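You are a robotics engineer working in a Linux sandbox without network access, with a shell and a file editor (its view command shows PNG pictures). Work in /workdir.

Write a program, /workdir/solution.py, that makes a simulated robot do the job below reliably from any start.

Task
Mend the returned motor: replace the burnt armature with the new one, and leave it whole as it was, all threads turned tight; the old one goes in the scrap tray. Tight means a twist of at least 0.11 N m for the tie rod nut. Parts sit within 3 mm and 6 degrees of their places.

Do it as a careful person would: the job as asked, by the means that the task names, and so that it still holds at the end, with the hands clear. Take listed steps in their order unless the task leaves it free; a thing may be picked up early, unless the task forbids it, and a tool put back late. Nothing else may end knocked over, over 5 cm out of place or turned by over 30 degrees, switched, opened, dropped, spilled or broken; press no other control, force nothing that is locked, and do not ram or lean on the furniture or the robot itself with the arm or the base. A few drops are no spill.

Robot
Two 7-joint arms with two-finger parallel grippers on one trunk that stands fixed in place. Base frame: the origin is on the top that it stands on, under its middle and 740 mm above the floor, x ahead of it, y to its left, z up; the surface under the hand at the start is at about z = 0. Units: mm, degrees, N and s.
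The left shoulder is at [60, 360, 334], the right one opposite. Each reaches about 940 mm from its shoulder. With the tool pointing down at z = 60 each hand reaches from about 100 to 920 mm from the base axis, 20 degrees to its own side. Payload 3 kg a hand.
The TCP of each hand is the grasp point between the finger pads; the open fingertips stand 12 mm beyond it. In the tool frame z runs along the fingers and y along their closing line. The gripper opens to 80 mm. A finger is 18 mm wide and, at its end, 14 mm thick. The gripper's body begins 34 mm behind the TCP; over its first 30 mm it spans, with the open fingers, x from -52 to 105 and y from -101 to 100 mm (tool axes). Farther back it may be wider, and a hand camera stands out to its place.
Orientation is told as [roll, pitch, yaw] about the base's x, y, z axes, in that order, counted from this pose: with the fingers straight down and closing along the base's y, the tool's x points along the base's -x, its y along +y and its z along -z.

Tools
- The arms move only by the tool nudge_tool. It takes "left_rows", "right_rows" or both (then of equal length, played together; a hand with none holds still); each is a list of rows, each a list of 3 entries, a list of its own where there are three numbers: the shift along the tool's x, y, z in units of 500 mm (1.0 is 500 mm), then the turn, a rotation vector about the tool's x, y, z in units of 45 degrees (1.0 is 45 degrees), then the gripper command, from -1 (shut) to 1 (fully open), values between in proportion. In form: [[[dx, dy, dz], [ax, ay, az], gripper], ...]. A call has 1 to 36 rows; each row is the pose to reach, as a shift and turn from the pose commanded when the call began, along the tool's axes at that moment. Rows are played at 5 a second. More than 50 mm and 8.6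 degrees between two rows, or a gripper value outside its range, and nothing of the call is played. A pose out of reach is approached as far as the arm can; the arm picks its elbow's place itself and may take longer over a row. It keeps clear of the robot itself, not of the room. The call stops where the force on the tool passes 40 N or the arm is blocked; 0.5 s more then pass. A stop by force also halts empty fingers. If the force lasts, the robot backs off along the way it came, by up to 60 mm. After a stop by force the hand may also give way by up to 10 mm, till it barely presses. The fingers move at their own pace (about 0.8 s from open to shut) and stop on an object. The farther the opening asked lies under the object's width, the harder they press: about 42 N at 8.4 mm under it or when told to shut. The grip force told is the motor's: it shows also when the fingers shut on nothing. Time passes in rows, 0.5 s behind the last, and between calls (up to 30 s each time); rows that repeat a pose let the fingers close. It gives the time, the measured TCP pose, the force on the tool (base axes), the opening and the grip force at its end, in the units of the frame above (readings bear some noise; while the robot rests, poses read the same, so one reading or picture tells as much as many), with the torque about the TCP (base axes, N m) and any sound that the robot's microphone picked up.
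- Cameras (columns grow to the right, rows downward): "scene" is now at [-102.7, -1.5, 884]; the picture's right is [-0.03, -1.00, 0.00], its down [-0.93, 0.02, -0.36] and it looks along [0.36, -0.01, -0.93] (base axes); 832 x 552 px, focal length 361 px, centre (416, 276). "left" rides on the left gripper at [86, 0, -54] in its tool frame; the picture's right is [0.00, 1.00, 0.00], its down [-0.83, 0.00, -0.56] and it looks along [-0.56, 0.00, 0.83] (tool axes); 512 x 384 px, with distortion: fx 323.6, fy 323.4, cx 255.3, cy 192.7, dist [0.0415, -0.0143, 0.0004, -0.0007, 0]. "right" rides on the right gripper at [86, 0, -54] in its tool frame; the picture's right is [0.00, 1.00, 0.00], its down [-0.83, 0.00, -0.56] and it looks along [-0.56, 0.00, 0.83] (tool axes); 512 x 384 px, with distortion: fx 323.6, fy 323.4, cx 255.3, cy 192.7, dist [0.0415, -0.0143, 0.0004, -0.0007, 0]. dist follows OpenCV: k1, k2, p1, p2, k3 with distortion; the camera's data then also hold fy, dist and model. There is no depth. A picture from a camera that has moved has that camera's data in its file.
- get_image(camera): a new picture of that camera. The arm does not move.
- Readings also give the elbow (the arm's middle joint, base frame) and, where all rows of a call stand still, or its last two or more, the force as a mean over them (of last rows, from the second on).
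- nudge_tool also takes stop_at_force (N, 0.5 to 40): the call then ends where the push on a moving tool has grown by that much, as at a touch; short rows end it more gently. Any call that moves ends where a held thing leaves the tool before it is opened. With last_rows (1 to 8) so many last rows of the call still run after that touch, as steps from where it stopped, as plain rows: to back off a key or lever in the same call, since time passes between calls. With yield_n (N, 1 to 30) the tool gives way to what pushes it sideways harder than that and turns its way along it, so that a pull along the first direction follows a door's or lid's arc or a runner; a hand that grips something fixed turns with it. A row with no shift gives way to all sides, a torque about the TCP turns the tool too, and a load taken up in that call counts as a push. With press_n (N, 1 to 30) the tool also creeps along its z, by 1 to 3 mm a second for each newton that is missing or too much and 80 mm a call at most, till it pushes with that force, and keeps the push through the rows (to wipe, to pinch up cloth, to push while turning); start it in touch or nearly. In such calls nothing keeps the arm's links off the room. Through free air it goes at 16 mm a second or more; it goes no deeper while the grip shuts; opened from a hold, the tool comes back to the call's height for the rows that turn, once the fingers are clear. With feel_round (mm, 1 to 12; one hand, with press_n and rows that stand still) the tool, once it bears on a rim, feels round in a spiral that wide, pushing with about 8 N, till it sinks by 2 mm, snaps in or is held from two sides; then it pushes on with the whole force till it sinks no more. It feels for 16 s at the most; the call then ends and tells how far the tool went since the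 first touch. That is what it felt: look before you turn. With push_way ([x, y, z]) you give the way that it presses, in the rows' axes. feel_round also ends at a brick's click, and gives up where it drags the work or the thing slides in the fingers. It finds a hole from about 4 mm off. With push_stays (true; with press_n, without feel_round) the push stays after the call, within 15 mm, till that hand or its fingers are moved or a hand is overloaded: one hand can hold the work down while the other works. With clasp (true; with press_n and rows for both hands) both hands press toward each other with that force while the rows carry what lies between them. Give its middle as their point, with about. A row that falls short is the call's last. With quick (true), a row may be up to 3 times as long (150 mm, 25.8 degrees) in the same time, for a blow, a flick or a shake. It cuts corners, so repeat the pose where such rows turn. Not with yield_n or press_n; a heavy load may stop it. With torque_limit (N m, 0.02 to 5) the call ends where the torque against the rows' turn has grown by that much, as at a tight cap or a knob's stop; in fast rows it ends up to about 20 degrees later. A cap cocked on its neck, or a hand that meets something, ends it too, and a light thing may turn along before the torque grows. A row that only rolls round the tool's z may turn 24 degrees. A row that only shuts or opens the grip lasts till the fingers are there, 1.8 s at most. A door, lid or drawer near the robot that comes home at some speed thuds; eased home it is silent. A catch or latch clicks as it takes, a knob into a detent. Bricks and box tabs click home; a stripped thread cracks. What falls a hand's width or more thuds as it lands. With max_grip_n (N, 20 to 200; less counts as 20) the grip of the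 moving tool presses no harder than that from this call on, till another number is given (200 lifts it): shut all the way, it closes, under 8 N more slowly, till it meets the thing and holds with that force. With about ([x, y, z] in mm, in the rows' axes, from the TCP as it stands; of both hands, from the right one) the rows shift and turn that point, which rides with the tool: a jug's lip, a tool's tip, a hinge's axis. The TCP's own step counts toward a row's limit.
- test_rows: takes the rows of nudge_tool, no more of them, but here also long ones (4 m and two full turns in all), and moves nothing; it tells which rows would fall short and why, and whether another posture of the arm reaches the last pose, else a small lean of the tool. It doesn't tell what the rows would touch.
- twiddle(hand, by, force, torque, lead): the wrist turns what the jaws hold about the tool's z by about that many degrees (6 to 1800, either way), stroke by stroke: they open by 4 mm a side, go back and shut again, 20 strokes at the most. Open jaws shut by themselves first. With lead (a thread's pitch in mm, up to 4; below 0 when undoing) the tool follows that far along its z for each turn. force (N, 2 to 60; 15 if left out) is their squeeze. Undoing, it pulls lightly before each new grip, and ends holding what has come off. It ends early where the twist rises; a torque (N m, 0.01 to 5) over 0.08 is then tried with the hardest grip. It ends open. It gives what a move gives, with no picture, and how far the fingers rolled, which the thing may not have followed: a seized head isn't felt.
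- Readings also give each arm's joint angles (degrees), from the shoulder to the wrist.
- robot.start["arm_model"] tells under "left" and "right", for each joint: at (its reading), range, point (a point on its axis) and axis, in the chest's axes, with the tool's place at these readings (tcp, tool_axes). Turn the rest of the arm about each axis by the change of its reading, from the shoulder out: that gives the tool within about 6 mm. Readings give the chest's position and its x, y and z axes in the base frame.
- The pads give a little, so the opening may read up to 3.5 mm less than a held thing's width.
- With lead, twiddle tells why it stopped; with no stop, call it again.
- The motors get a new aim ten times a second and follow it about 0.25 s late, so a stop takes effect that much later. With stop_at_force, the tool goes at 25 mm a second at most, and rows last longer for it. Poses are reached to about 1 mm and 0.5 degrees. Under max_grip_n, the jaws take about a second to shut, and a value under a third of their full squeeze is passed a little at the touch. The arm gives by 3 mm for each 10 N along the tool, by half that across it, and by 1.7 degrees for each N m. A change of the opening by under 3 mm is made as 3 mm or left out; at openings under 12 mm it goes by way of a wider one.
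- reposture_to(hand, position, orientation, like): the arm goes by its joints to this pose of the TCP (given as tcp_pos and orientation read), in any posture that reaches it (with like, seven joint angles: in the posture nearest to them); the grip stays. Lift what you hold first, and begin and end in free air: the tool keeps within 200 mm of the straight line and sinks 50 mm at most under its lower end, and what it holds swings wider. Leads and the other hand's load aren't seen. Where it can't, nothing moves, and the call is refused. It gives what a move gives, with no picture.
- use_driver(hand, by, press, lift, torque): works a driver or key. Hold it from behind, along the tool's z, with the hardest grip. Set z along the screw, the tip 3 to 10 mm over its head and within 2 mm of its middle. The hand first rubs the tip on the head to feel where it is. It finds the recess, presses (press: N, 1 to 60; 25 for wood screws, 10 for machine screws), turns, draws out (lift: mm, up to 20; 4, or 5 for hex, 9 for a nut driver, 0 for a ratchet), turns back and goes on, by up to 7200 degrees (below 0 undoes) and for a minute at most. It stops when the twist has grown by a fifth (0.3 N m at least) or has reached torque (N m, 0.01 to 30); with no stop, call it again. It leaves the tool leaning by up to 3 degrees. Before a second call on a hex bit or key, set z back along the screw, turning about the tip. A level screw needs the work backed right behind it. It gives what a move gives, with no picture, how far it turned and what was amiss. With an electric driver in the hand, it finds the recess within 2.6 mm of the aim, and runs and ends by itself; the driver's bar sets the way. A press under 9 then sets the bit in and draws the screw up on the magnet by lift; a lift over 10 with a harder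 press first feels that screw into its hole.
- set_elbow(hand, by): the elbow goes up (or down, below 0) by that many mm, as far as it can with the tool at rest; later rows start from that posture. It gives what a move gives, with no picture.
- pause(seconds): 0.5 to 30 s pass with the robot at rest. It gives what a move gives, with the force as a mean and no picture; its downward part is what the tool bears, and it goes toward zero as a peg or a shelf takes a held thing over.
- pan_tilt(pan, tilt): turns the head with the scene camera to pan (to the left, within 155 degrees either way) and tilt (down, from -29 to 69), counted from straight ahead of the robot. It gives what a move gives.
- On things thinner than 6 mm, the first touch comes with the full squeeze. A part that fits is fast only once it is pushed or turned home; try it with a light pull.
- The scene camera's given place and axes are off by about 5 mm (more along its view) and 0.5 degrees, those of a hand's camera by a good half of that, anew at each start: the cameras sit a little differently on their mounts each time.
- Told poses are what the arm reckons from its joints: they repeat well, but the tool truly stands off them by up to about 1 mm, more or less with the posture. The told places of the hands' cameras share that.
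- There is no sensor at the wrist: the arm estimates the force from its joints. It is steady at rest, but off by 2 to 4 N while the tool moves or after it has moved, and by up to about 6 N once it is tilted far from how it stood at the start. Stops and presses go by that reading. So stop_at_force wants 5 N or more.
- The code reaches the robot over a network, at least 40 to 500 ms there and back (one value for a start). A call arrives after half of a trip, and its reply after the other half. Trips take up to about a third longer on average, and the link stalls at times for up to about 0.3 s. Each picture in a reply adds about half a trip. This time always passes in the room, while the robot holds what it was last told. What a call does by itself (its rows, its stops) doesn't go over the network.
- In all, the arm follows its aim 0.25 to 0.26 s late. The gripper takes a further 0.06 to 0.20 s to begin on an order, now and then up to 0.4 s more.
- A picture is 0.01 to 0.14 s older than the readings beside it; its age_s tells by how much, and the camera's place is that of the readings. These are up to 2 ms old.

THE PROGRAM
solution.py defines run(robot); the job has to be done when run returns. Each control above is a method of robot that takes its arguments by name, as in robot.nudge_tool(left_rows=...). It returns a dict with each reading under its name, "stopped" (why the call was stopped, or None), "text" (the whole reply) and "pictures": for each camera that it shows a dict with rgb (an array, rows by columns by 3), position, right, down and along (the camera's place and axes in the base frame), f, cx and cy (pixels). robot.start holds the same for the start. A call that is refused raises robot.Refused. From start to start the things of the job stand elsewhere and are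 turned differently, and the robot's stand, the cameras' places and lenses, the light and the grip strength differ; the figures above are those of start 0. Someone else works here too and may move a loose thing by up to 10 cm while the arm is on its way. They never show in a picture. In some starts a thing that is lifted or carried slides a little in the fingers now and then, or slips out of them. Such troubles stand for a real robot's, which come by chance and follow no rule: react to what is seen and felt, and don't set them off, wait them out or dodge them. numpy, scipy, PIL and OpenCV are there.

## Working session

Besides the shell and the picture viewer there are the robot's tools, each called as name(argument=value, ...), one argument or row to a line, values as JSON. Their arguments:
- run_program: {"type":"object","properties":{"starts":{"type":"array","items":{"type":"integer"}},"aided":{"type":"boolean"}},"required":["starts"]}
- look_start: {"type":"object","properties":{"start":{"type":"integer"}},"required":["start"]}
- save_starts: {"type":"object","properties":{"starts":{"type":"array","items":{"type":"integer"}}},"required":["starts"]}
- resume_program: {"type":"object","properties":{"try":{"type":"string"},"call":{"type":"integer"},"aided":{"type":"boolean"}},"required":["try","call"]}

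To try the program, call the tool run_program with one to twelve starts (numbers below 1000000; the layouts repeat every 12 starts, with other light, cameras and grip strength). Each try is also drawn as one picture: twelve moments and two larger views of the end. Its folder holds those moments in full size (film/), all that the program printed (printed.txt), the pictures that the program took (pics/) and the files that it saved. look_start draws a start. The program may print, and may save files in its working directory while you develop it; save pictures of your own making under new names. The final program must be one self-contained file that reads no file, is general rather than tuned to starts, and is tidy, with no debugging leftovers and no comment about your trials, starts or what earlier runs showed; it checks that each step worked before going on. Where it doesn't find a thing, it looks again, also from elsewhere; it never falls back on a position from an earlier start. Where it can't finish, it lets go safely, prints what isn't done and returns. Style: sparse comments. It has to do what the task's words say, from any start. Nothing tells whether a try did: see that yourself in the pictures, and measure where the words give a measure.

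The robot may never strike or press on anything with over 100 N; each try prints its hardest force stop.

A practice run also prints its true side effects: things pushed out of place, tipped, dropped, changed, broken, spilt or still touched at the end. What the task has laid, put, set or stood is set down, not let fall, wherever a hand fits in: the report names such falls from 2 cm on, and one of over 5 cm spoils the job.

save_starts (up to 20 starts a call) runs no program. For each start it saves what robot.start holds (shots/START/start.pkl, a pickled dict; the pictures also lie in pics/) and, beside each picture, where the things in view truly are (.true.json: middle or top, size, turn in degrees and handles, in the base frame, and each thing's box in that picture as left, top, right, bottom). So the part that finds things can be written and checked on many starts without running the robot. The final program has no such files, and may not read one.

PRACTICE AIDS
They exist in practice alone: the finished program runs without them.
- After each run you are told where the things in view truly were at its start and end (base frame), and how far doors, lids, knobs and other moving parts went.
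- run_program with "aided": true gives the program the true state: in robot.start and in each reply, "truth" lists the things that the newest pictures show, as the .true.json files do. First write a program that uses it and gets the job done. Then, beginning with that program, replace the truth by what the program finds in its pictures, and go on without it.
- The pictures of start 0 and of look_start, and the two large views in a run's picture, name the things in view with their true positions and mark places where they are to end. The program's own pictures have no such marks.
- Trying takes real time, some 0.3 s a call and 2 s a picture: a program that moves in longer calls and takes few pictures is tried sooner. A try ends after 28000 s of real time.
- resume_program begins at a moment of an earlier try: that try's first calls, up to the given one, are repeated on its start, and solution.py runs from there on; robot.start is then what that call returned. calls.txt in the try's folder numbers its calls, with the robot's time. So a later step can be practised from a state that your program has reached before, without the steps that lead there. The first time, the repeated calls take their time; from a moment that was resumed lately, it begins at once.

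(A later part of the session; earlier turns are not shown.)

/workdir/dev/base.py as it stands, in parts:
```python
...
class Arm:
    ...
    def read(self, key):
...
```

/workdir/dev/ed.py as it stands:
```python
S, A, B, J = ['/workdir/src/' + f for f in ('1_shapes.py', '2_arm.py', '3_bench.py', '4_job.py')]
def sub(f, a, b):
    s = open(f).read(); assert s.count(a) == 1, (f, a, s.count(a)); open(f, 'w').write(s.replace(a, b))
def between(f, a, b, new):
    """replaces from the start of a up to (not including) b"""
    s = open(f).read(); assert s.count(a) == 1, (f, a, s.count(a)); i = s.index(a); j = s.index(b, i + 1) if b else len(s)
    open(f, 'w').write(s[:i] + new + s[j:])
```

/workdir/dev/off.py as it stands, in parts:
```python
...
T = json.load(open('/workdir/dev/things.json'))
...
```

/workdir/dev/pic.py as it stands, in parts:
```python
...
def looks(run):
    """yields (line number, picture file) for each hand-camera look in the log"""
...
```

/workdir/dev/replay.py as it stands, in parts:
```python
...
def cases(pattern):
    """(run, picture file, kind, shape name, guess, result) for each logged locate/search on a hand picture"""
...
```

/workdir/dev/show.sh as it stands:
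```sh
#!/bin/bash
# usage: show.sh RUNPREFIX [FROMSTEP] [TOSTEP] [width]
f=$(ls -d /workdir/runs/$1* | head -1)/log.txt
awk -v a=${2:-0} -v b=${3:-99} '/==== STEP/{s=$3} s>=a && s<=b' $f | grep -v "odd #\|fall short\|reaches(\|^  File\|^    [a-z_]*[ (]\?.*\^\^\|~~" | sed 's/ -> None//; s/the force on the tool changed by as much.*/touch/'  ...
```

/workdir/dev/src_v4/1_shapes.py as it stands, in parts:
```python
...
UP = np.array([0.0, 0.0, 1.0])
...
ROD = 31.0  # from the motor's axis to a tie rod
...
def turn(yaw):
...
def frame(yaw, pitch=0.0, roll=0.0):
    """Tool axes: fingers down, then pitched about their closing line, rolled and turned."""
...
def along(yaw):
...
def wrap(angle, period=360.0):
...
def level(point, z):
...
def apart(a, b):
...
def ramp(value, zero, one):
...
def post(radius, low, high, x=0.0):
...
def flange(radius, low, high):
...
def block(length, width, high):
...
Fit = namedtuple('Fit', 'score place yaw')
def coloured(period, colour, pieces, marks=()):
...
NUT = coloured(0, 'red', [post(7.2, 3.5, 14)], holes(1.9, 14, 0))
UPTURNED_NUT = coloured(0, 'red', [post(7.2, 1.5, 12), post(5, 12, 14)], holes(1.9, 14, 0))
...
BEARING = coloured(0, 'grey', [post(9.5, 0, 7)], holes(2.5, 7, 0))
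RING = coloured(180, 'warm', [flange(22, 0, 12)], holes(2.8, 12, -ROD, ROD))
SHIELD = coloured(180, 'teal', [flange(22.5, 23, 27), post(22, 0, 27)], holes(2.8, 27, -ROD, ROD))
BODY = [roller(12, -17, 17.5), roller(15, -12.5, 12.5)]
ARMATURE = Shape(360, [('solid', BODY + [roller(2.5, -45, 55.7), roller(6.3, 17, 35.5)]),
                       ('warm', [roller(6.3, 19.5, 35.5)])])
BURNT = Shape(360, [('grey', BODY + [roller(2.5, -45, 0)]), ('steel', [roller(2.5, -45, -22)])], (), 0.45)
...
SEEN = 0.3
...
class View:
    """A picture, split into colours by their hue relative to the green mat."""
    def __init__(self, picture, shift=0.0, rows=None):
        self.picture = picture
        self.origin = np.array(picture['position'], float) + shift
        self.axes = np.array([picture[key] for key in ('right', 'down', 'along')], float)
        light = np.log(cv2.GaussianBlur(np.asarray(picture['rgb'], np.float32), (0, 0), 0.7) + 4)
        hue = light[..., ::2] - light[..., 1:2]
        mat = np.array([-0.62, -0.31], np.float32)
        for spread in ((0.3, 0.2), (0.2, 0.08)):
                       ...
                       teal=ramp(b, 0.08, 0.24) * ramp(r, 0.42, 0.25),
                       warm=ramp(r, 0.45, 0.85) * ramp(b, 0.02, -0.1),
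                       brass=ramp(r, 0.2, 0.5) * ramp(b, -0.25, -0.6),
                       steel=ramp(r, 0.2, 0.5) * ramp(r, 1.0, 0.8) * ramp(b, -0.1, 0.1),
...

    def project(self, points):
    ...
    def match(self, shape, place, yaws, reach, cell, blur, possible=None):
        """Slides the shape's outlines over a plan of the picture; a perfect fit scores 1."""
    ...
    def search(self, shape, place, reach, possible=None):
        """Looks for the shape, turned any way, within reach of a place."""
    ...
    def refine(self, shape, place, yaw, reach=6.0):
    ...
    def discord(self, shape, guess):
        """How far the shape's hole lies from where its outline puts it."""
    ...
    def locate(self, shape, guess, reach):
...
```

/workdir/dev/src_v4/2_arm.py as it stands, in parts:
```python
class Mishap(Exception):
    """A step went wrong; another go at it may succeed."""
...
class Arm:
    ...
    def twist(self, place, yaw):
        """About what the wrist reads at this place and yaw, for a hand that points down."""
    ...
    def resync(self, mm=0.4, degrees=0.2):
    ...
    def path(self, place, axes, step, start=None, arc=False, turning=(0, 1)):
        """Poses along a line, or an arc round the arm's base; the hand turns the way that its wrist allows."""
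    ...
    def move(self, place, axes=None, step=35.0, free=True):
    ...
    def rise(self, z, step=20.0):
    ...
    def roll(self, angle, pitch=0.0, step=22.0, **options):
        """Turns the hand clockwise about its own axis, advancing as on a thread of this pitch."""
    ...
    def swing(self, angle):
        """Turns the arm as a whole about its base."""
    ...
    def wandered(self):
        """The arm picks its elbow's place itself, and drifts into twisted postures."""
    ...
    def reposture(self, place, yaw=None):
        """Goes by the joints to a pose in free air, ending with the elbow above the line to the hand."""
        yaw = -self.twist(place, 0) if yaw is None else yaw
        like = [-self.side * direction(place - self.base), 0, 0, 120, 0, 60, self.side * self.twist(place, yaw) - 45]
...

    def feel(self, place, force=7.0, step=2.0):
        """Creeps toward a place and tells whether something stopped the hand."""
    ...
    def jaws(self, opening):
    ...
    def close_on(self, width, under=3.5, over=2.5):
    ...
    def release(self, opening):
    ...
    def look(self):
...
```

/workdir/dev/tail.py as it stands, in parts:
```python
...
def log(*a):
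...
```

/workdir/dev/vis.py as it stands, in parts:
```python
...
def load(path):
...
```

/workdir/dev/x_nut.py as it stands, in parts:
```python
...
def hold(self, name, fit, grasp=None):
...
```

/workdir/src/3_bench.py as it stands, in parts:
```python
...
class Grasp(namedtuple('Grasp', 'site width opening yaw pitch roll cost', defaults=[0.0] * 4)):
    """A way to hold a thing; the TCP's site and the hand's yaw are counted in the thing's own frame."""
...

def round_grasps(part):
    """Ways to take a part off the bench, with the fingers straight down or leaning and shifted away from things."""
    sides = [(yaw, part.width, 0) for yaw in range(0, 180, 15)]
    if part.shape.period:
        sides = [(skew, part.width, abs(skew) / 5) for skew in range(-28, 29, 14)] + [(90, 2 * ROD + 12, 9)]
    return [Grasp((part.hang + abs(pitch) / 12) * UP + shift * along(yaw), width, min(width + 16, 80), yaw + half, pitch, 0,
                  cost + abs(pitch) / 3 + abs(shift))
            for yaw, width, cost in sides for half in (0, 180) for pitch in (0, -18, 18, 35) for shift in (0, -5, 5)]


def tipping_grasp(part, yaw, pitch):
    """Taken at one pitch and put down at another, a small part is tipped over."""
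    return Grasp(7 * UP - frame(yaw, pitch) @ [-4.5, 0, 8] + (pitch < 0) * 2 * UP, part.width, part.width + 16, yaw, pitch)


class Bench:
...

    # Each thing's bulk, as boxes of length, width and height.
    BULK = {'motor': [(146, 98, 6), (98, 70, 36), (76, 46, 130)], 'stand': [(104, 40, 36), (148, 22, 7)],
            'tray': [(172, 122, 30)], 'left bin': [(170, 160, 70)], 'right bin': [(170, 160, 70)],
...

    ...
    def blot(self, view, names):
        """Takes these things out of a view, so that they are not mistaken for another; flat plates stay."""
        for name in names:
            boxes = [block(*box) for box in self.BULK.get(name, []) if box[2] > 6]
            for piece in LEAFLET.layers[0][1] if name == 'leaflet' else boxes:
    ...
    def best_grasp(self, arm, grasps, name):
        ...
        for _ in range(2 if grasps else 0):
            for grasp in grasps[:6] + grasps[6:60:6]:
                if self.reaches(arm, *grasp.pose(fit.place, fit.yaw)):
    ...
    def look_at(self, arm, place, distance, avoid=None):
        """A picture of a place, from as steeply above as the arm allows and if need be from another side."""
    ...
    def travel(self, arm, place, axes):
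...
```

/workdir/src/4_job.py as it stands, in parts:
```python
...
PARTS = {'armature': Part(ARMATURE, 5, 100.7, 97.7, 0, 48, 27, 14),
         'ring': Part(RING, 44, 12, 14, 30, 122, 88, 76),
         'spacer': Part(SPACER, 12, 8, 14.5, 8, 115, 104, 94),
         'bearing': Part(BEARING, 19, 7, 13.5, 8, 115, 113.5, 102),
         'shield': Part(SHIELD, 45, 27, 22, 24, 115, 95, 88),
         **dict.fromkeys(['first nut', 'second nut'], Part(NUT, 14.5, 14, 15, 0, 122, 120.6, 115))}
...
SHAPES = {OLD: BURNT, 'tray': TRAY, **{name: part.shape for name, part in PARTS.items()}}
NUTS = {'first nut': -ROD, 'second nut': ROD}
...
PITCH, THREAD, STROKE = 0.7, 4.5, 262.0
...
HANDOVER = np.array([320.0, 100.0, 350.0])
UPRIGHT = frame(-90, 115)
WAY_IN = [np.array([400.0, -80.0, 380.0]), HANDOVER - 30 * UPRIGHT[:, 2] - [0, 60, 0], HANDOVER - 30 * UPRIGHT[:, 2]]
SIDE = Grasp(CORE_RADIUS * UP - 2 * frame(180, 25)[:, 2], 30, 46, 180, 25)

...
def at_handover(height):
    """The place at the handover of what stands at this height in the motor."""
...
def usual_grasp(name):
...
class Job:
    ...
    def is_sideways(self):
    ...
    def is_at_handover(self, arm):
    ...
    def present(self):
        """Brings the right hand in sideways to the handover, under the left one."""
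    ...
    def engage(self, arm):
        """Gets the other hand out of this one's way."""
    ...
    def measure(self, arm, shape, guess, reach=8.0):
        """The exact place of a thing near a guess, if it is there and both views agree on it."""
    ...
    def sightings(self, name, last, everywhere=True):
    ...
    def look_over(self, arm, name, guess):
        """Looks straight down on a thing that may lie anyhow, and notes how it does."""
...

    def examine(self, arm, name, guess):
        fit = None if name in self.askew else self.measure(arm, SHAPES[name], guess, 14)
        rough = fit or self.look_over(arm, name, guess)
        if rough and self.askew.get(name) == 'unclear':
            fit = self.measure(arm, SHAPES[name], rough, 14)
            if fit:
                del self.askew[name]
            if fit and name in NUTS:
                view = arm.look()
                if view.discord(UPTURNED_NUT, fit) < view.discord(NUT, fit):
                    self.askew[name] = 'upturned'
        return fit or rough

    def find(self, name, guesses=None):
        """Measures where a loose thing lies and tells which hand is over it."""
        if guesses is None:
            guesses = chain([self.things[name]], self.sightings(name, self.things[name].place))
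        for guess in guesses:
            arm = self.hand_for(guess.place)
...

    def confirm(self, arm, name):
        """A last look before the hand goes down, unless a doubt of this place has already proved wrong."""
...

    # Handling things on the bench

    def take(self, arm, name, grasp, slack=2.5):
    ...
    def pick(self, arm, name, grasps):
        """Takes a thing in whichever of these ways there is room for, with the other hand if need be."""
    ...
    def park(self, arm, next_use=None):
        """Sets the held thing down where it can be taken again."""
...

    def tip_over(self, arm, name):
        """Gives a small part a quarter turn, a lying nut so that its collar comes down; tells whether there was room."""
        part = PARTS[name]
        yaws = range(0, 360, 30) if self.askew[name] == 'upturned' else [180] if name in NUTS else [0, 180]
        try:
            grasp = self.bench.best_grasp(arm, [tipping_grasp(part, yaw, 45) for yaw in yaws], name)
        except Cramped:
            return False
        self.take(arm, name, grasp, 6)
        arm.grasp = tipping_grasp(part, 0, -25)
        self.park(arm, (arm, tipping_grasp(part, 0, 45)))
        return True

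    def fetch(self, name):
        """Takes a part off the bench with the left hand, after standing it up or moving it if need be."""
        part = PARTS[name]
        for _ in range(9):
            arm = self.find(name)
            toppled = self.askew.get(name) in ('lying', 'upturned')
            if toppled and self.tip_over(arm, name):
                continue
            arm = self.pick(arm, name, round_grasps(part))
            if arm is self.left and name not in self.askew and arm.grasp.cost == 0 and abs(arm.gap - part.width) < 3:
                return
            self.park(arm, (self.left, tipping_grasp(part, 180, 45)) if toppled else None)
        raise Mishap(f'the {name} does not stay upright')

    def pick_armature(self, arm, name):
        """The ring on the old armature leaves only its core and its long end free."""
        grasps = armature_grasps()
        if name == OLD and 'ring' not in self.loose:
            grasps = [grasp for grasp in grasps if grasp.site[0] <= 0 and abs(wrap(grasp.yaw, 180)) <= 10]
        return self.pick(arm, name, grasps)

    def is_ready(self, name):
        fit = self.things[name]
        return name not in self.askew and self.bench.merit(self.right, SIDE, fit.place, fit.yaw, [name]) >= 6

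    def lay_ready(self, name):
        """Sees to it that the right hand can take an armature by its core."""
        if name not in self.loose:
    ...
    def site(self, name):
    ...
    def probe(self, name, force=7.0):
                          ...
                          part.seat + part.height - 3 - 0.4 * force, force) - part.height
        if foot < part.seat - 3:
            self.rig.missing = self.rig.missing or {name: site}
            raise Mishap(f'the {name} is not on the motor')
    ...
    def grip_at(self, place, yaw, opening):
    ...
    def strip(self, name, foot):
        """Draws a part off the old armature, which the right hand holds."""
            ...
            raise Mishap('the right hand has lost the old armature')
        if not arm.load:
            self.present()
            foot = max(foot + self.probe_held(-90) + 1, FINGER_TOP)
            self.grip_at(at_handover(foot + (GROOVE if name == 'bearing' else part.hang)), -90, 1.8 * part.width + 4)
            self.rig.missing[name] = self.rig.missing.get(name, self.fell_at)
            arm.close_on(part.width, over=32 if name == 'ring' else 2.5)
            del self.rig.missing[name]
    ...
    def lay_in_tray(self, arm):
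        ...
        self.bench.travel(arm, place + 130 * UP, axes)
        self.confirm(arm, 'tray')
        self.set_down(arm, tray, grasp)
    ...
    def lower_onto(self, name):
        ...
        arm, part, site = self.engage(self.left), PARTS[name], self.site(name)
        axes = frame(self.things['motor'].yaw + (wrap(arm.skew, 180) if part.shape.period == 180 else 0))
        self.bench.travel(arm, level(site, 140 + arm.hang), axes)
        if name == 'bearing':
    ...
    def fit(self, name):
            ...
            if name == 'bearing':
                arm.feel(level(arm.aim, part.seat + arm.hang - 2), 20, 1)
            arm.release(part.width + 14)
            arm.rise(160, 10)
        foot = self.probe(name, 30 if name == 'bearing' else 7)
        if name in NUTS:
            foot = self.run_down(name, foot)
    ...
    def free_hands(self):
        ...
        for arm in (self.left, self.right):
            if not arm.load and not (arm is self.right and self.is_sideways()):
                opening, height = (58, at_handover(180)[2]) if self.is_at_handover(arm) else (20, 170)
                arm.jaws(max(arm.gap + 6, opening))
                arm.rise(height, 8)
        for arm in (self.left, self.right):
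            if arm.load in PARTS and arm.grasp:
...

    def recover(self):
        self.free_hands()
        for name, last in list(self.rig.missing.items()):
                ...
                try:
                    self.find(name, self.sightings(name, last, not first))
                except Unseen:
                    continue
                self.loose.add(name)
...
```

View /tmp/s.png

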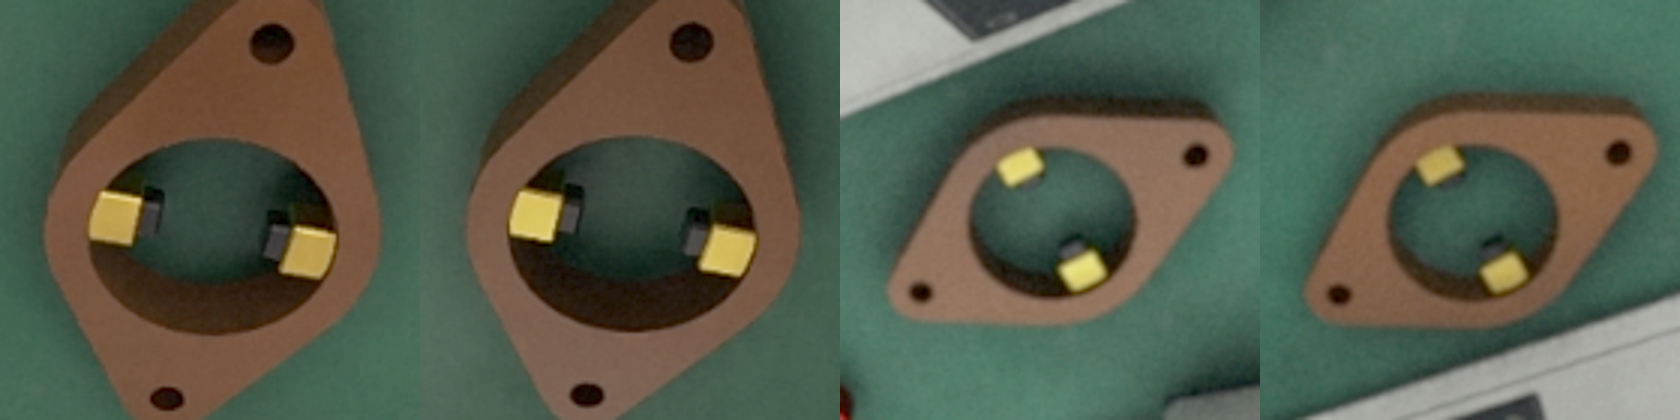

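```bash
cd /workdir && python - <<'EOF'
import sys; sys.path.insert(0,'dev')
from replay import *
from collections import defaultdict
D=defaultdict(list)
for run,f,kind,shape,fit in cases('04[01]*'):
    if kind=='locate' and fit.score>0.15: D[shape].append((fit.score,f))
for s,v in D.items():
    a=np.array([x[0] for x in v]); print(s,len(a),np.percentile(a,[0,5,25,50,100]).round(2).tolist(), [f.split('runs/')[1].replace('/pics','') for _,f in sorted(v)[:3]])
for run,f,kind,shape,fit in cases('041*'):
    if kind=='locate' and shape=='RING' and 0.15<fit.score<0.7:
        v=View(load(f),rows=272)
        rgb=np.log(cv2.GaussianBlur(np.float32(v.picture['rgb']),(0,0),1)+4); hue=rgb[...,::2]-rgb[...,1:2]
        def at(p):
            u,w=v.project(fit.place+turn(fit.yaw)@np.array(p,float)); return hue[int(w),int(u)]
        mat=np.median([at(p) for p in ([0,35,0],[0,-35,0],[30,25,0],[-30,-25,0],[0,0,0])],0)
        print(run,round(fit.score,2),[(at(p)-mat).round(2).tolist() for p in ([22,0,12],[-22,0,12])])
EOF
```

```text
MOTOR 90 [0.6, 0.68, 0.7, 0.71, 0.73] ['041_start131/025_left.png', '041_start131/025_left.png', '041_start131/801_left.png']
ARMATURE 91 [0.16, 0.48, 0.6, 0.65, 0.8] ['041_start134/047_left.png', '041_start129/096_right.png', '041_start129/419_right.png']
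NUT 174 [0.56, 0.77, 0.82, 0.85, 0.94] ['040_start120/178_left.png', '040_start120/167_left.png', '040_start120/170_left.png']
RODS 144 [0.46, 0.75, 0.8, 0.83, 0.9] ['041_start131/325_left.png', '041_start129/579_left.png', '041_start129/478_left.png']
RING 52 [0.52, 0.54, 0.82, 0.88, 0.96] ['041_start137/505_left.png', '041_start137/518_left.png', '041_start138/443_left.png']
SPACER 28 [0.62, 0.64, 0.67, 0.74, 0.92] ['041_start131/442_left.png', '041_start130/504_left.png', '041_start131/478_left.png']
BEARING 24 [0.64, 0.66, 0.69, 0.72, 0.87] ['041_start138/736_left.png', '041_start128/578_left.png', '041_start136/514_left.png']
SHIELD 60 [0.5, 0.52, 0.59, 0.63, 0.93] ['041_start137/1214_left.png', '041_start137/1211_left.png', '041_start137/1409_left.png']
ROD_TIP 60 [0.92, 0.93, 0.95, 0.96, 0.99] ['041_start128/755_left.png', '041_start128/849_left.png', '041_start128/873_left.png']
041_start130 0.66 [[0.9399999976158142, -0.09000000357627869], [0.9200000166893005, -0.07999999821186066]]
041_start137 0.55 [[0.8899999856948853, -0.019999999552965164], [0.9900000095367432, -0.14000000059604645]]
041_start137 0.52 [[0.8299999833106995, -0.009999999776482582], [0.9800000190734863, -0.14000000059604645]]
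041_start137 0.52 [[0.8399999737739563, -0.009999999776482582], [0.9599999785423279, -0.15000000596046448]]
041_start138 0.53 [[1.090000033378601, -0.12999999523162842], [1.0, -0.009999999776482582]]
041_start139 0.65 [[0.9599999785423279, -0.03999999910593033], [0.9700000286102295, -0.09000000357627869]]
```

```bash
cd /workdir && python - <<'EOF'
import sys; sys.path.insert(0,'dev')
from ed import *
sub(S,"""                       warm=ramp(r, 0.45, 0.85) * ramp(b, 0.02, -0.1),
""","""                       copper=ramp(r, 0.45, 0.85) * ramp(b, 0.02, -0.1),
                       brown=ramp(r, 0.35, 0.8) * ramp(b, 0.13, 0.02),
""")
sub(S,"coloured(180, 'warm', [flange","coloured(180, 'brown', [flange")
sub(S,"('warm', [roller","('copper', [roller")
sub(S,"""BODY = [""","""UPTURNED_SHIELD = coloured(180, 'teal', [flange(22.5, 0, 4), post(22, 0, 27)])
BODY = [""")
EOF
python - <<'EOF'
import sys; sys.path.insert(0,'/workdir/dev')
from replay import *
sc=[]
for run,f,kind,shape,fit in cases('041*'):
    if kind=='locate' and shape=='RING' and 0.15<fit.score:
        v=View(load(f),rows=272); n=v.locate(RING,fit,14); sc.append((fit.score,n.score))
print('ring',np.percentile(sc,[0,5,25,50],axis=0).round(2).T.tolist())
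out=[]
for run,f,kind,shape,fit in cases('041*'):
    if kind=='locate' and shape=='SHIELD' and 0.15<fit.score:
        v=View(load(f),rows=272); a=v.locate(SHIELD,fit,14); b=v.locate(UPTURNED_SHIELD,fit,20)
        u,w=v.project(fit.place+27*UP)
        out.append((run[-3:],round(a.score,2),round(b.score,2)))
print(' '.join('%s:%.2f/%.2f'%o for o in out))
EOF
```

```text
ring [[0.52, 0.54, 0.82, 0.88], [0.52, 0.54, 0.83, 0.88]]
128:0.87/0.40 128:0.84/0.37 129:0.81/0.45 129:0.92/0.66 129:0.83/0.48 129:0.87/0.48 130:0.86/0.46 130:0.93/0.50 130:0.93/0.62 130:0.79/0.55 131:0.80/0.43 131:0.81/0.46 131:0.80/0.50 131:0.77/0.51 132:0.81/0.43 132:0.85/0.45 132:0.58/0.40 132:0.57/0.36 133:0.89/0.62 133:0.91/0.64 134:0.83/0.57 134:0.85/0.62 135:0.79/0.44 135:0.81/0.47 136:0.85/0.50 136:0.94/0.56 137:0.50/0.63 137:0.52/0.63 137:0.49/0.64 137:0.52/0.63 137:0.52/0.65 137:0.52/0.64 137:0.52/0.66 137:0.52/0.65 137:0.52/0.64 137:0.52/0.64 137:0.52/0.64 137:0.51/0.63 137:0.52/0.64 137:0.52/0.64 137:0.52/0.65 137:0.52/0.64 137:0.52/0.65 137:0.52/0.64 137:0.48/0.64 137:0.48/0.61 137:0.51/0.64 137:0.51/0.66 137:0.50/0.64 137:0.51/0.66 137:0.48/0.61 137:0.49/0.63 137:0.50/0.64 137:0.52/0.65 137:0.51/0.64 137:0.49/0.65 138:0.88/0.62 138:0.91/0.65 139:0.75/0.55 139:0.78/0.57
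```

```bash
cd /workdir && python - <<'EOF'
import sys; sys.path.insert(0,'/workdir/dev')
from replay import *
from PIL import Image
rows=[]
for f,c in (('041_start137/pics/505_left.png','brown'),('041_start138/pics/443_left.png','brown'),('041_start137/pics/247_left.png','teal')):
    v=View(load('runs/'+f),rows=272)
    rows.append(np.vstack([np.uint8(v.picture['rgb'])[:280],np.repeat(np.uint8(255*v.colours[c])[:280,:,None],3,2)]))
Image.fromarray(np.hstack(rows)).save('/tmp/s.png')
EOF
```

```text
(no output)
```

View /tmp/s.png

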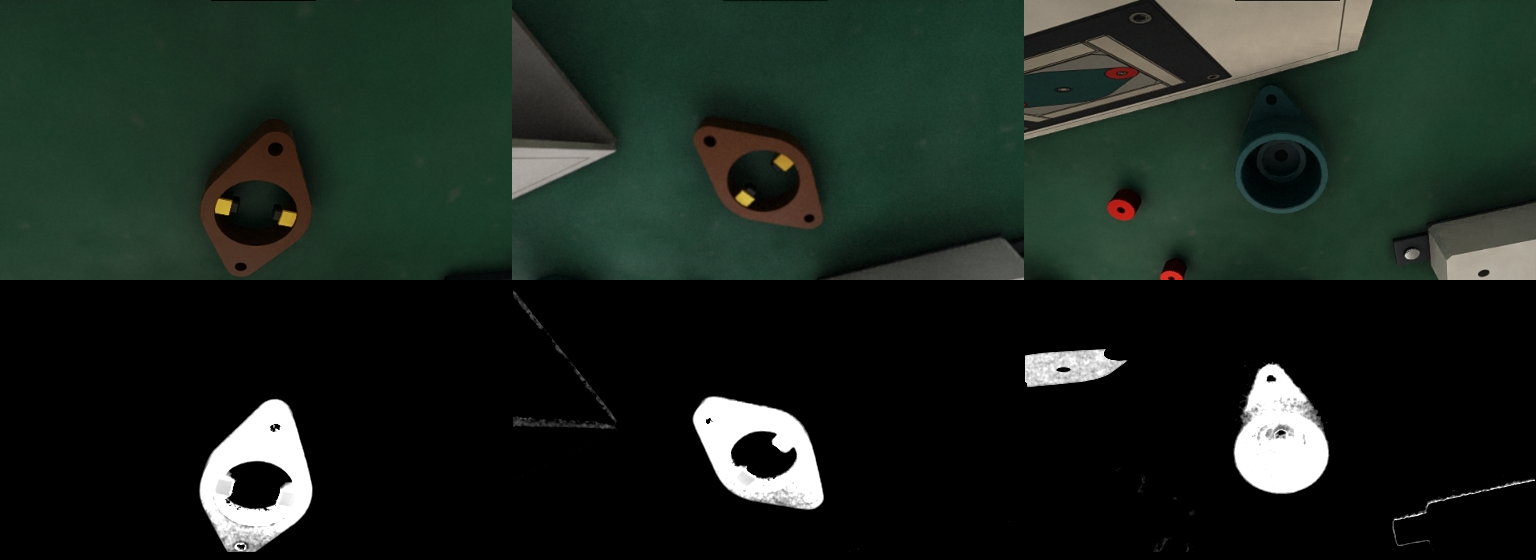

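```bash
cd /workdir && python - <<'EOF'
import sys,pickle; sys.path.insert(0,'/workdir/dev')
from replay import *
for run,f,kind,shape,fit in cases('041_start13[278]'):
    if kind=='locate' and shape in('RING','SHIELD') and 0.15<fit.score<0.62 and int(f.split('/')[-1][:-9])<700:
        sh=pickle.loads(pickle.load(open('runs/'+run+'/states.pkl','rb'))[3])['arms'][0]['camera_shift']
        v=View(load(f),rows=272); S_=globals()[shape]
        print(f[-28:],shape,round(fit.score,2),'shift',sh,'z',round(v.origin[2]),[round(v.refine(S_,fit.place+l*UP,fit.yaw,14).score,2) for l in range(-9,10,3)], 'yaw', [round(v.match(S_,fit.place,[fit.yaw+d],6,.45,1.3).score,2) for d in (-20,-10,0,10,20)])
EOF
grep -n "locate(RING\|search(RING\|truth brush" runs/041_start137/log.txt | cut -c1-170 | head
```

```text
1_start137/pics/247_left.png SHIELD 0.56 shift [-4.7 -0.7  5.8] z 168 [0.42, 0.42, 0.44, 0.51, 0.55, 0.56, 0.52] yaw [0.43, 0.39, 0.46, 0.39, 0.34]
1_start137/pics/250_left.png SHIELD 0.61 shift [-4.7 -0.7  5.8] z 168 [0.47, 0.46, 0.47, 0.53, 0.59, 0.62, 0.59] yaw [0.46, 0.43, 0.47, 0.41, 0.35]
1_start137/pics/472_left.png RING 0.55 shift [-4.7 -0.7  5.8] z 123 [0.42, 0.46, 0.49, 0.54, 0.65, 0.78, 0.81] yaw [0.34, 0.45, 0.49, 0.41, 0.3]
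1_start137/pics/505_left.png RING 0.52 shift [-4.7 -0.7  5.8] z 123 [0.42, 0.45, 0.48, 0.53, 0.62, 0.78, 0.81] yaw [0.29, 0.43, 0.47, 0.44, 0.29]
1_start137/pics/518_left.png RING 0.52 shift [-4.7 -0.7  5.8] z 123 [0.42, 0.45, 0.48, 0.52, 0.63, 0.79, 0.81] yaw [0.29, 0.43, 0.47, 0.43, 0.29]
1_start137/pics/637_left.png SHIELD 0.54 shift [-4.7 -0.7  5.8] z 167 [0.42, 0.41, 0.44, 0.5, 0.55, 0.55, 0.53] yaw [0.43, 0.4, 0.45, 0.38, 0.34]
1_start137/pics/640_left.png SHIELD 0.61 shift [-4.7 -0.7  5.8] z 167 [0.48, 0.46, 0.47, 0.52, 0.58, 0.61, 0.6] yaw [0.44, 0.44, 0.47, 0.42, 0.35]
1_start138/pics/443_left.png RING 0.53 shift [ 1.3 -2.6 -0.1] z 138 [0.57, 0.62, 0.72, 0.85, 0.88, 0.74, 0.61] yaw [0.32, 0.43, 0.84, 0.51, 0.35]
13:        truth brush ring [210.0, -150.0, 82.0] yaw -90.0 tilt 0
237:         truth brush ring [209.0, -150.0, 82.0] yaw -90.0 tilt 0
340:          truth brush ring [286.0, 80.0, 6.0] yaw 147.0 tilt 0
442:      search(RING [292.  78.   0.] 14) -> Fit(0.54 [287.62  79.97   0.  ] 146.0) 
443:      locate(RING Fit(9.94 [292.  78.   0.] 180.0) 14) -> Fit(0.55 [286.91  80.29   0.  ] 147.1) 
445:      locate(RING Fit(0.55 [286.91  80.29   0.  ] 147.1) 14) -> Fit(0.89 [286.98  79.92   0.  ] 147.1) 
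472:         truth brush ring [318.0, 11.0, 6.0] yaw -22.0 tilt 0
473:   search(RING [314.8   4.5   0. ] 200 <bound method Bench.vacant of <<run_path>.Bench object at 0x7f8cf6ab63c0>>) -> Fit(0.92 [317.26  11.13   0.  ] 157.4) 
477:     search(RING [317.26  11.13   0.  ] 25) -> Fit(0.89 [318.11  10.57   0.  ] 158.1) 
481:     locate(RING Fit(0.89 [318.11  10.57   0.  ] 158.1) 14) -> Fit(0.86 [318.02  10.84   0.  ] 158.2) 
```

```bash
cd /workdir && ls runs/041_start138/pics | grep left.png | awk -F_ '$1>425 && $1<460' | tr '\n' ' '; grep -n "look()" runs/041_start138/log.txt | grep -c L.look; ls runs/041_start138/pics | grep -c left.png; python - <<'EOF'
import sys,pickle; sys.path.insert(0,'/workdir/dev')
from replay import *
from pic import looks
L=open('runs/041_start138/log.txt').read().split('\n')
for i,f in looks('runs/041_start138'):
    if 425<int(f.split('/')[-1].split('_')[0])<460: print(f[-12:],np.array(load(f)['position']),L[i-1].strip()[:70])
v=View(load('runs/041_start138/pics/443_left.png'),rows=272)
g=Fit(1,np.array([364,-306,0.]),0.)
print(v.refine(RING,g.place,0,14),v.search(RING,g.place,14),v.locate(RING,g,14),sep='\n')
EOF
```

```text
437_left.png 440_left.png 443_left.png 447_left.png 453_left.png 73
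74
437_left.png [ 135.  -109.4  232.7] L.look() ->  | #384 t917 p[ 210.7 -149.9  177.8] ypr[-28.5   0.1  -0.1
440_left.png [ 285.8 -192.9  232.4] L.look() ->  | #387 t923 p[ 210.  -150.9  177.8] ypr[151.4   0.1  -0. 
443_left.png [ 444.7 -337.3  137.7] L.look() ->  | #390 t927 p[ 364.1 -306.7   83.1] ypr[159.3   0.1   0.1
447_left.png [ 283.  -276.3  137.7] L.look() ->  | #393 t934 p[ 363.4 -305.9   82.8] ypr[-20.4   0.1   0. 
453_left.png [ 289.5 -323.9  113.6] L.look() ->  | #399 t938 p[ 373.8 -305.9   60. ] ypr[12.6  0.1 -0.1] e
Fit(score=0.3374063968658447, place=array([ 369.9, -307.8,    0. ]), yaw=np.float64(8.0))
Fit(score=0.8591237664222717, place=array([ 370.5, -307.7,    0. ]), yaw=np.float64(27.647003173828125))
Fit(score=0.8641738891601562, place=array([ 370.8, -307.7,    0. ]), yaw=np.float64(26.51317648284609))
```

```bash
cd /workdir && python - <<'EOF'
import sys; sys.path.insert(0,'dev')
from ed import *
# arm
sub(A,"""        \"\"\"Goes by the joints to a pose in free air, ending with the elbow above the line to the hand.\"\"\"
        yaw = -self""","""        \"\"\"Out of a twisted posture the wrist swings wide, so the arm first turns away from the wall.\"\"\"
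        if self.wandered() and apart(self.aim, self.gate) < 50:
            self.swing(55 * self.side)
            self.go_by_joints(self.aim)
        self.go_by_joints(place, yaw)

    def go_by_joints(self, place, yaw=None):
        \"\"\"Goes to a pose in free air, ending with the elbow above the line to the hand.\"\"\"
        yaw = -self""")
# bench
between(B,"def round_grasps(part):","def tipping_grasp",'''def round_grasps(part):
    """Ways to take a part off the bench; all but those that cost nothing serve only to move it into the open."""
    sides = [(yaw, part.width, 0) for yaw in range(0, 360, 12)]
    if part.shape.period:
        sides = [(skew + half, part.width, abs(skew) / 5 + half / 180) for skew in range(-30, 31, 10) for half in (0, 180)]
        sides += [(yaw, 2 * ROD + 12, 9) for yaw in (90, 270)]
    grasps = []
    for (yaw, width, cost), pitch, shift in product(sides, (0, -12, 12, -20, 20, -27, 27, 35), (0, -5, 5)):
        cost += abs(pitch) / 3 + abs(shift)
        grasps.append(Grasp((part.hang + abs(pitch) / 12) * UP + shift * along(yaw), width,
                            min(width + (12 if cost else 16), 80), yaw, pitch, 0, cost and cost + 15))
    return grasps


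''')
sub(B,"(98, 70, 36), (76, 46, 130)], 'stand': [(104, 40, 36), (148, 22, 7)],","(98, 70, 36), (46, 46, 116), (60, 34, 116), (77, 16, 130)],\n            'stand': [(104, 40, 36), (148, 22, 7)],")
sub(B,"boxes = [block(*box) for box in self.BULK.get(name, []) if box[2] > 6]","boxes = [block(*np.add(box, [6, 6, 2])) for box in self.BULK.get(name, []) if box[2] > 6]")
sub(B,"for grasp in grasps[:6] + grasps[6:60:6]:","for grasp in grasps[:6] + grasps[6::len(grasps) // 14 + 1]:")
# job
sub(J,"""SIDE = Grasp(""","""BY_CUP = [Grasp(20 * UP, 44, 58, yaw) for yaw in (90, 270)]
SIDE = Grasp(""")
between(J,"    def examine(self","    def find(self",'''    def examine(self, arm, name, guess):
        fit = None if name in self.askew else self.measure(arm, SHAPES[name], guess, 14)
        rough = fit or self.look_over(arm, name, guess)
        if rough and self.askew.get(name) == 'unclear':
            fit = self.measure(arm, SHAPES[name], rough, 14)
            if fit:
                del self.askew[name]
            if fit and name in NUTS:
                view = arm.look()
                if view.discord(UPTURNED_NUT, fit) < view.discord(NUT, fit):
                    self.askew[name] = 'upturned'
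            if name == 'shield':
                view = arm.look()
                if view.locate(UPTURNED_SHIELD, rough, 14).score > view.locate(SHIELD, rough, 14).score:
                    self.askew[name] = 'upturned'
        return fit or rough

''')
between(J,"    def confirm(self","    # Handling things",'''    def confirm(self, arm, name, slack=8):
        """A last look before the hand goes down, unless a doubt of this place has already proved wrong."""
        fit = self.things[name]
        check = arm.look().refine(SHAPES[name], fit.place, fit.yaw, 1.5 * slack)
        if check.score < SEEN or apart(check.place, fit.place) > slack:
            if all(apart(fit.place, place) > 0.7 * slack for place in self.doubted):
                self.doubted.append(fit.place)
                raise Mishap(f'the {name} seems to have moved')

''')
sub(J,"self.confirm(arm, 'tray')","self.confirm(arm, 'tray', 20)")
between(J,"    def tip_over(self","    def pick_armature",'''    def tip_over(self, arm, name):
        """Gives a small part a quarter turn, a lying nut so that its collar comes down."""
        part = PARTS[name]
        yaws = range(0, 360, 30) if self.askew[name] == 'upturned' else [180] if name in NUTS else [0, 180]
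        self.take(arm, name, self.bench.best_grasp(arm, [tipping_grasp(part, yaw, 45) for yaw in yaws], name), 6)
        arm.grasp = tipping_grasp(part, 0, -25)
        self.park(arm, (arm, tipping_grasp(part, 0, 45)))

    def turn_over(self, name):
        """The left hand holds the shield out by its cup, and the right one takes it by its flange."""
        left, right, part, way = self.engage(self.left), self.right, PARTS[name], UPRIGHT[:, 2]
        self.take(left, name, self.bench.best_grasp(left, BY_CUP, name), 6)
        self.bench.travel(left, HANDOVER + 70 * way, frame(0))
        left.move(left.aim, frame(0, 0, -65))
        right.jaws(part.width + 18)
        self.present()
        if left.feel(right.aim + (left.hang + part.hang - part.height) * way):
            raise Mishap(f'the {name} met the right hand')
        right.close_on(part.width, 7, 6)
        right.hold(name, Fit(1, right.place - part.hang * UP, 0), usual_grasp(name))
        left.release(part.width + 14)
        left.move(HANDOVER + 120 * way, step=8)
        left.move(left.aim + 60 * UP, frame(0))
        self.park(right)

    def fetch(self, name):
        """Takes a part off the bench with the left hand, after standing it up or moving it if need be."""
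        part = PARTS[name]
        for _ in range(9):
            arm, next_use = self.find(name), None
            if self.askew.get(name) in ('lying', 'upturned'):
                try:
                    self.turn_over(name) if name == 'shield' else self.tip_over(arm, name)
                    continue
                except Cramped:
                    next_use = self.left, BY_CUP[0] if name == 'shield' else tipping_grasp(part, 180, 45)
            arm = self.pick(self.engage(arm), name, round_grasps(part))
            if arm is self.left and name not in self.askew and arm.grasp.cost == 0 and abs(arm.gap - part.width) < 3:
                return
            self.park(arm, next_use)
        raise Mishap(f'the {name} does not stay upright')

''')
sub(J,"""        if foot < part.seat - 3:
""","""        if foot < (self.seats[name] - 0.8 if name in self.seats else part.seat - 3):
""")
sub(J,"""        axes = frame(self.things['motor'].yaw + (wrap(arm.skew, 180) if part.shape.period == 180 else 0))
""","""        yaw = self.things['motor'].yaw + (wrap(arm.skew, 180) if part.shape.period == 180 else 0)
        axes = frame(STROKE / 2 - arm.twist(site, 0) if name in NUTS else yaw)
""")
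sub(J,"""                arm.feel(level(arm.aim, part.seat + arm.hang - 2), 20, 1)
""","""                arm.feel(level(arm.aim, part.seat + arm.hang - 2), 20, 1)
            if name in NUTS:
                arm.roll(STROKE, PITCH, press_n=5)
                arm.resync()
""")
sub(J,"""            if not arm.load and not (arm is self.right and self.is_sideways()):
                opening, height = (58, at_handover(180)[2]) if self.is_at_handover(arm) else (20, 170)
                arm.jaws(max(arm.gap + 6, opening))
                arm.rise(height, 8)
""","""            if not arm.load:
                opening, height = (58, at_handover(180)[2]) if self.is_at_handover(arm) else (20, 170)
                arm.jaws(max(arm.gap + 6, opening))
                if not (arm is self.right and self.is_sideways()):
                    arm.rise(height, 8)
""")
sub(J,"""    def recover(self):
""","""    def clear_shield(self, name):
        \"\"\"Moves a nut that has fallen onto the end shield to the bench.\"\"\"
        arm, motor, part = self.engage(self.left), self.things['motor'], PARTS[name]
        view = self.bench.look_at(arm, level(motor.place, part.entry), 150)
        for other in set(NUTS) - self.loose - {name}:
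            view.blot(post(9, part.seat, 135) + self.site(other))
        fit = view.search(NUT, level(motor.place, part.seat), 26)
        if fit.score > NUT.least and apart(fit.place, motor.place) < ROD and apart(fit.place, self.site(name)) > 6:
            self.grip_at(fit.place + part.hang * UP, motor.yaw, part.width + 16).close_on(part.width, 7, 6)
            arm.hold(name, fit, usual_grasp(name))
            arm.rise(134 + part.hang, 4)
            self.park(arm)

    def recover(self):
""")
sub(J,"""                try:
                    self.find(name, self.sightings(name, last, not first))
""","""                if name in NUTS and first and apart(last, self.things['motor'].place) < 90:
                    self.clear_shield(name)
                try:
                    self.find(name, None if name in self.loose else self.sightings(name, last, not first))
""")
EOF
cat > dev/x_flip.py <<'EOF'

_all_steps = Job.steps
def flip(self):
    self.askew['shield'] = 'unclear'
    self.fetch('shield')
    self.park(self.left)
    self.find('shield')
def flip_steps(self):
    s = _all_steps(self)
    return s[:5] + [('flip', partial(flip, self))]
Job.steps = flip_steps
EOF
python dev/build.py first=5 from=041_start137 extra=dev/x_flip.py; grep -c . runs/041_start137/calls.txt; grep -n "STEP 5" runs/041_start137/log.txt; sed -n 245,256p runs/041_start137/calls.txt
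```

```text
resume 041_start137 call 208
1723 lines
1516
258: ==== STEP 5 take out the old armature after call 208 t 470.4
245 577.1 s test_rows
246 582.6 s nudge_tool
247 588.3 s nudge_tool
248 594.4 s nudge_tool
249 597.1 s nudge_tool
250 599.2 s nudge_tool
251 603.1 s nudge_tool
252 603.5 s test_rows
253 604.7 s nudge_tool
254 606.2 s nudge_tool
255 612.7 s nudge_tool
256 614.4 s nudge_tool
```

```bash
cd /workdir && sed -n 206,210p runs/041_start137/calls.txt
```

```text
206 464.1 s test_rows
207 470.4 s nudge_tool
208 470.7 s get_image
209 471.4 s test_rows
210 475.1 s nudge_tool
```

resume_program(
  try="041_start137",
  call=208,
  aided=true,
)

```text
start 137: the program ran to its end; ended at 727 s after 113 calls; force stops 0; side effects: none; picture: runs/042_start137/film.png
truly, at the start (base frame, mm): motor housing middle [210.0, -150.0, 76.0], turned -90.0 degrees; new armature middle [340.0, -311.0, 15.0], turned 48.0 degrees; brush ring middle [210.0, -150.0, 82.0], turned -90.0 degrees; end shield middle [210.0, -150.0, 101.0], turned -90.0 degrees; tie rod nut middle [210.0, -119.0, 122.0], turned -90.0 degrees; tie rod nut middle [210.0, -181.0, 122.0], turned -90.0 degrees; scrap tray top [158.0, 88.0, 4.0], turned -89.0 degrees; returned motor leaflet middle [510.0, -77.0, 133.0], turned -93.0 degrees; parts bin middle [545.0, -670.0, 35.0], turned -90.0 degrees
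truly, at the end (base frame, mm): motor housing middle [210.0, -150.0, 76.0], turned -90.0 degrees; new armature middle [298.0, -33.0, 15.0], turned 90.0 degrees; brush ring middle [209.0, -150.0, 82.0], turned -90.0 degrees; rear bearing middle [210.0, -149.0, 106.0], turned -90.0 degrees; end shield middle [340.0, -222.0, 14.0], turned 180.0 degrees; tie rod nut middle [303.0, -138.0, 7.0], turned 109.0 degrees; tie rod nut middle [364.0, -138.0, 7.0], turned -50.0 degrees; burnt armature middle [210.0, -150.0, 64.0], turned -90.0 degrees; scrap tray top [158.0, 88.0, 4.0], turned -89.0 degrees; returned motor leaflet middle [512.0, -77.0, 133.0], turned -93.0 degrees; scrap tray middle [158.0, 88.0, 15.0], turned -89.0 degrees
The motor is mended and the burnt armature is in the scrap tray.
```

```bash
cd /workdir && dev/show.sh 042 5 5 230 | grep -v "look()\|> measure\|> confirm\|hold(\|STOP.*touch" | sed 's/e\[[^]]*\] //; s/  */ /g' | cut -c1-200 | head -70
```

```text
 ==== STEP 5 flip after call 208 t 470.7
 > fetch(shield)
 > find(shield)
 > examine(L shield Fit(0.56 [ 365.59 -234.33 0. ] 176.6))
 > look_over(L shield Fit(0.56 [ 365.59 -234.33 0. ] 176.6))
 truth motor housing [210.0, -150.0, 76.0] yaw -90.0 tilt 0
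 truth new armature [298.0, -33.0, 15.0] yaw 90.0 tilt 90
 truth brush ring [209.0, -150.0, 82.0] yaw -90.0 tilt 0
 truth end shield [365.0, -234.0, 14.0] yaw 172.0 tilt 180
 truth tie rod nut [303.0, -138.0, 7.0] yaw 109.0 tilt 0
 truth tie rod nut [364.0, -138.0, 7.0] yaw -50.0 tilt 0
 truth scrap tray [158.0, 88.0, 4.0] yaw -89.0 tilt None
 truth scrap tray [158.0, 88.0, 15.0] yaw -89.0 tilt 0
 search(SHIELD [ 365.59 -234.33 0. ] 25) -> Fit(0.73 [ 365.97 -234.77 0. ] 171.9) 
 < look_over -> Fit(0.73 [ 365.97 -234.77 0. ] 171.9) {'shield': 'unclear'}
 search(SHIELD [ 365.97 -234.77 0. ] 14) -> Fit(0.54 [ 366.72 -234.56 0. ] 176.3) 
 locate(SHIELD Fit(0.73 [ 365.97 -234.77 0. ] 171.9) 14) -> Fit(0.55 [ 366.8 -234.51 0. ] 176.4) 
 locate(SHIELD Fit(0.55 [ 366.8 -234.51 0. ] 176.4) 14) -> Fit(0.60 [ 365. -234.29 0. ] 176.0) 
 < measure -> Fit(0.55 [ 365.9 -234.4 0. ] 176.2) {'shield': 'unclear'}
 locate(UPTURNED_SHIELD Fit(0.73 [ 365.97 -234.77 0. ] 171.9) 14) -> Fit(0.88 [ 366.11 -234.66 0. ] 171.9) 
 locate(SHIELD Fit(0.73 [ 365.97 -234.77 0. ] 171.9) 14) -> Fit(0.61 [ 364.43 -234.26 0. ] 175.8) 
 < examine -> Fit(0.55 [ 365.9 -234.4 0. ] 176.2) {'shield': 'upturned'}
 < find -> L {'shield': 'upturned'}
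 > turn_over(shield)
 !! best_grasp(L (Grasp([ 0. 0. 20.] [44. 58. 90. 0. 0. 0.]) Grasp([ 0. 0. 20.] [ 44. 58. 270. 0. 0. 0.])) shield) the left hand has no room at the shield 
 !! turn_over(shield) the left hand has no room at the shield 
 > pick(L shield [384])
 best_grasp(L [384] shield) -> Grasp([ 0. 0. 22.] [ 45. 57. 180. 0. 0. 16.]) 
 > take(L shield Grasp([ 0. 0. 22.] [ 45. 57. 180. 0. 0. 16.]) 6)
 L.feel([ 365.9 -234.4 22. ]) -> False | #225 t505 p[ 366.2 -234.6 22.3] ypr[-3.8 -0.3 0.1] F[-0.4 -0.6 0.5] T0.21 gap 57.0/0 j[ 75 -14 16 49]
 L.close_on(45 7 6.00) | #226 t508 p[ 366.1 -234.6 22.5] ypr[-3.8 -0.3 0.1] F[-0.6 -0.4 0.5] T0.21 gap 44.8/27 j[ 75 -14 16 49]
 < pick -> L {'shield': 'upturned'}
 > park(L (L Grasp([ 0. 0. 20.] [44. 58. 90. 0. 0. 0.])))
 > spot_for(shield ((L Grasp([ 0. 0. 22.] [ 45. 57. 180. 0. 0. 0.])) (L Grasp([ 0. 0. 20.] [44. 58. 90. 0. 0. 0.]))))
 < spot_for -> Fit(7.85 [304. 162. 0.] 180.0) {'shield': 'upturned'}
 > set_down(L Fit(7.85 [304. 162. 0.] 180.0) Grasp([ 0. 0. 22.] [ 45. 57. 180. 0. 0. 16.]))
 L.feel([304. 162. 20.]) -> True | #232 t523 p[303.3 161.7 22.3] ypr[ 0.2 0. -0.2] F[-0.1 -0.6 0.7] T0.19 gap 44.8/27 j[48 2 48 3]
 L.release(60.80) | #233 t524 p[303.3 161.6 22.3] ypr[ 0.2 0. -0.2] F[ 0.4 -0.7 -0.9] T0.18 gap 60.8/0 j[48 2 48 3]
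 > find(shield)
 > examine(L shield Fit(7.85 [304. 162. 0.] 180.0))
 > look_over(L shield Fit(7.85 [304. 162. 0.] 180.0))
 truth end shield [303.0, 162.0, 14.0] yaw 176.0 tilt 180
 search(SHIELD [304. 162. 0.] 25) -> Fit(0.73 [302.89 161.28 0. ] 175.6) 
 < look_over -> Fit(0.73 [302.89 161.28 0. ] 175.6) {'shield': 'unclear'}
 search(SHIELD [302.89 161.28 0. ] 14) -> Fit(0.59 [301.81 161.22 0. ] 173.2) 
 locate(SHIELD Fit(0.73 [302.89 161.28 0. ] 175.6) 14) -> Fit(0.59 [301.95 161.13 0. ] 173.1) 
 search(SHIELD [301.95 161.13 0. ] 14) -> Fit(0.58 [303.87 161.48 0. ] 172.8) 
 locate(SHIELD Fit(0.59 [301.95 161.13 0. ] 173.1) 14) -> Fit(0.59 [304.01 161.44 0. ] 172.6) 
 < measure -> Fit(0.59 [302.98 161.28 0. ] 172.8) {'shield': 'unclear'}
 locate(UPTURNED_SHIELD Fit(0.73 [302.89 161.28 0. ] 175.6) 14) -> Fit(0.85 [302.72 161.32 0. ] 175.5) 
 search(SHIELD [302.89 161.28 0. ] 14) -> Fit(0.58 [303.87 161.48 0. ] 172.6) 
 locate(SHIELD Fit(0.73 [302.89 161.28 0. ] 175.6) 14) -> Fit(0.59 [304.09 161.38 0. ] 172.9) 
 < examine -> Fit(0.59 [302.98 161.28 0. ] 172.8) {'shield': 'upturned'}
 < find -> L {'shield': 'upturned'}
 > turn_over(shield)
 best_grasp(L (Grasp([ 0. 0. 20.] [44. 58. 90. 0. 0. 0.]) Grasp([ 0. 0. 20.] [ 44. 58. 270. 0. 0. 0.])) shield) -> Grasp([ 0. 0. 20.] [44. 58. 90. 0. 0. 0.]) 
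 > take(L shield Grasp([ 0. 0. 20.] [44. 58. 90. 0. 0. 0.]) 6)
 L.feel([302.98 161.28 20. ]) -> False | #250 t552 p[303.2 161.1 19.8] ypr[-97.2 0.1 0. ] F[-0.1 -0.4 -0.4] T0.28 gap 57.9/0 j[ 66 -11 68 -109]
 L.close_on(44 7 6.00) | #251 t554 p[303. 161.1 19.9] ypr[-97.2 0. 0. ] F[-0.2 -0.2 -0.6] T0.27 gap 45.8/27 j[ 66 -11 68 -109]
 > present()
 R.reposture([ 400. -460. 380.] -90) | #257 t570 p[ 399.8 -459.7 379.8] ypr[-89.8 0. 0. ] F[-1.2 0.2 0.8] T0.07 gap 63.0/0 j[-16 0 0 73]
 R.feel([320. 98.19 349.15]) -> False | #262 t588 p[320. 98. 349.] ypr[-90.2 114.9 -0.2] F[-0.7 0.1 -1. ] T0.03 gap 63.0/0 j[ 32 12 140 17]
 L.feel([320. 111.69 355.45]) -> False | #263 t595 p[320.2 111.8 354.9] ypr[ -0.5 -0.2 -65. ] F[-1.9 -2.9 1.8] T0.45 gap 45.8/26 j[ 81 -76 -43 53]
 R.close_on(45 7 6) | #264 t597 p[319.7 98.2 349.1] ypr[-90. 114.9 -0.2] F[-2.2 -0.9 0.4] T0.15 gap 44.8/27 j[ 32 12 139 17]
 L.release(59) | #265 t599 p[320. 112.2 355.3] ypr[ -0.3 -0.2 -65.1] F[-1.6 -2.4 2. ] T0.43 gap 58.9/0 j[ 81 -76 -43 53]
 > park(R)
 L.reposture([ 10. 920. 400.]) | #276 t632 p[ 10.7 919.9 399.8] ypr[49.8 -0.2 0. ] F[ 0.6 0. -1.9] T0.26 gap 58.9/0 j[-89 -5 0 -45]
 > spot_for(shield ((R Grasp([ 0. 0. 22.] [45. 61. 0. 0. 0. 0.])) (L Grasp([ 0. 0. 22.] [45. 61. 0. 0. 0. 0.]))))
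 < spot_for -> Fit(12.29 [ 340. -222. 0.] 0.0) {'shield': 'upturned'}
 > set_down(R Fit(12.29 [ 340. -222. 0.] 0.0) Grasp([ 0. 0. 22.] [45. 61. 0. 0. 0. 0.]))
```

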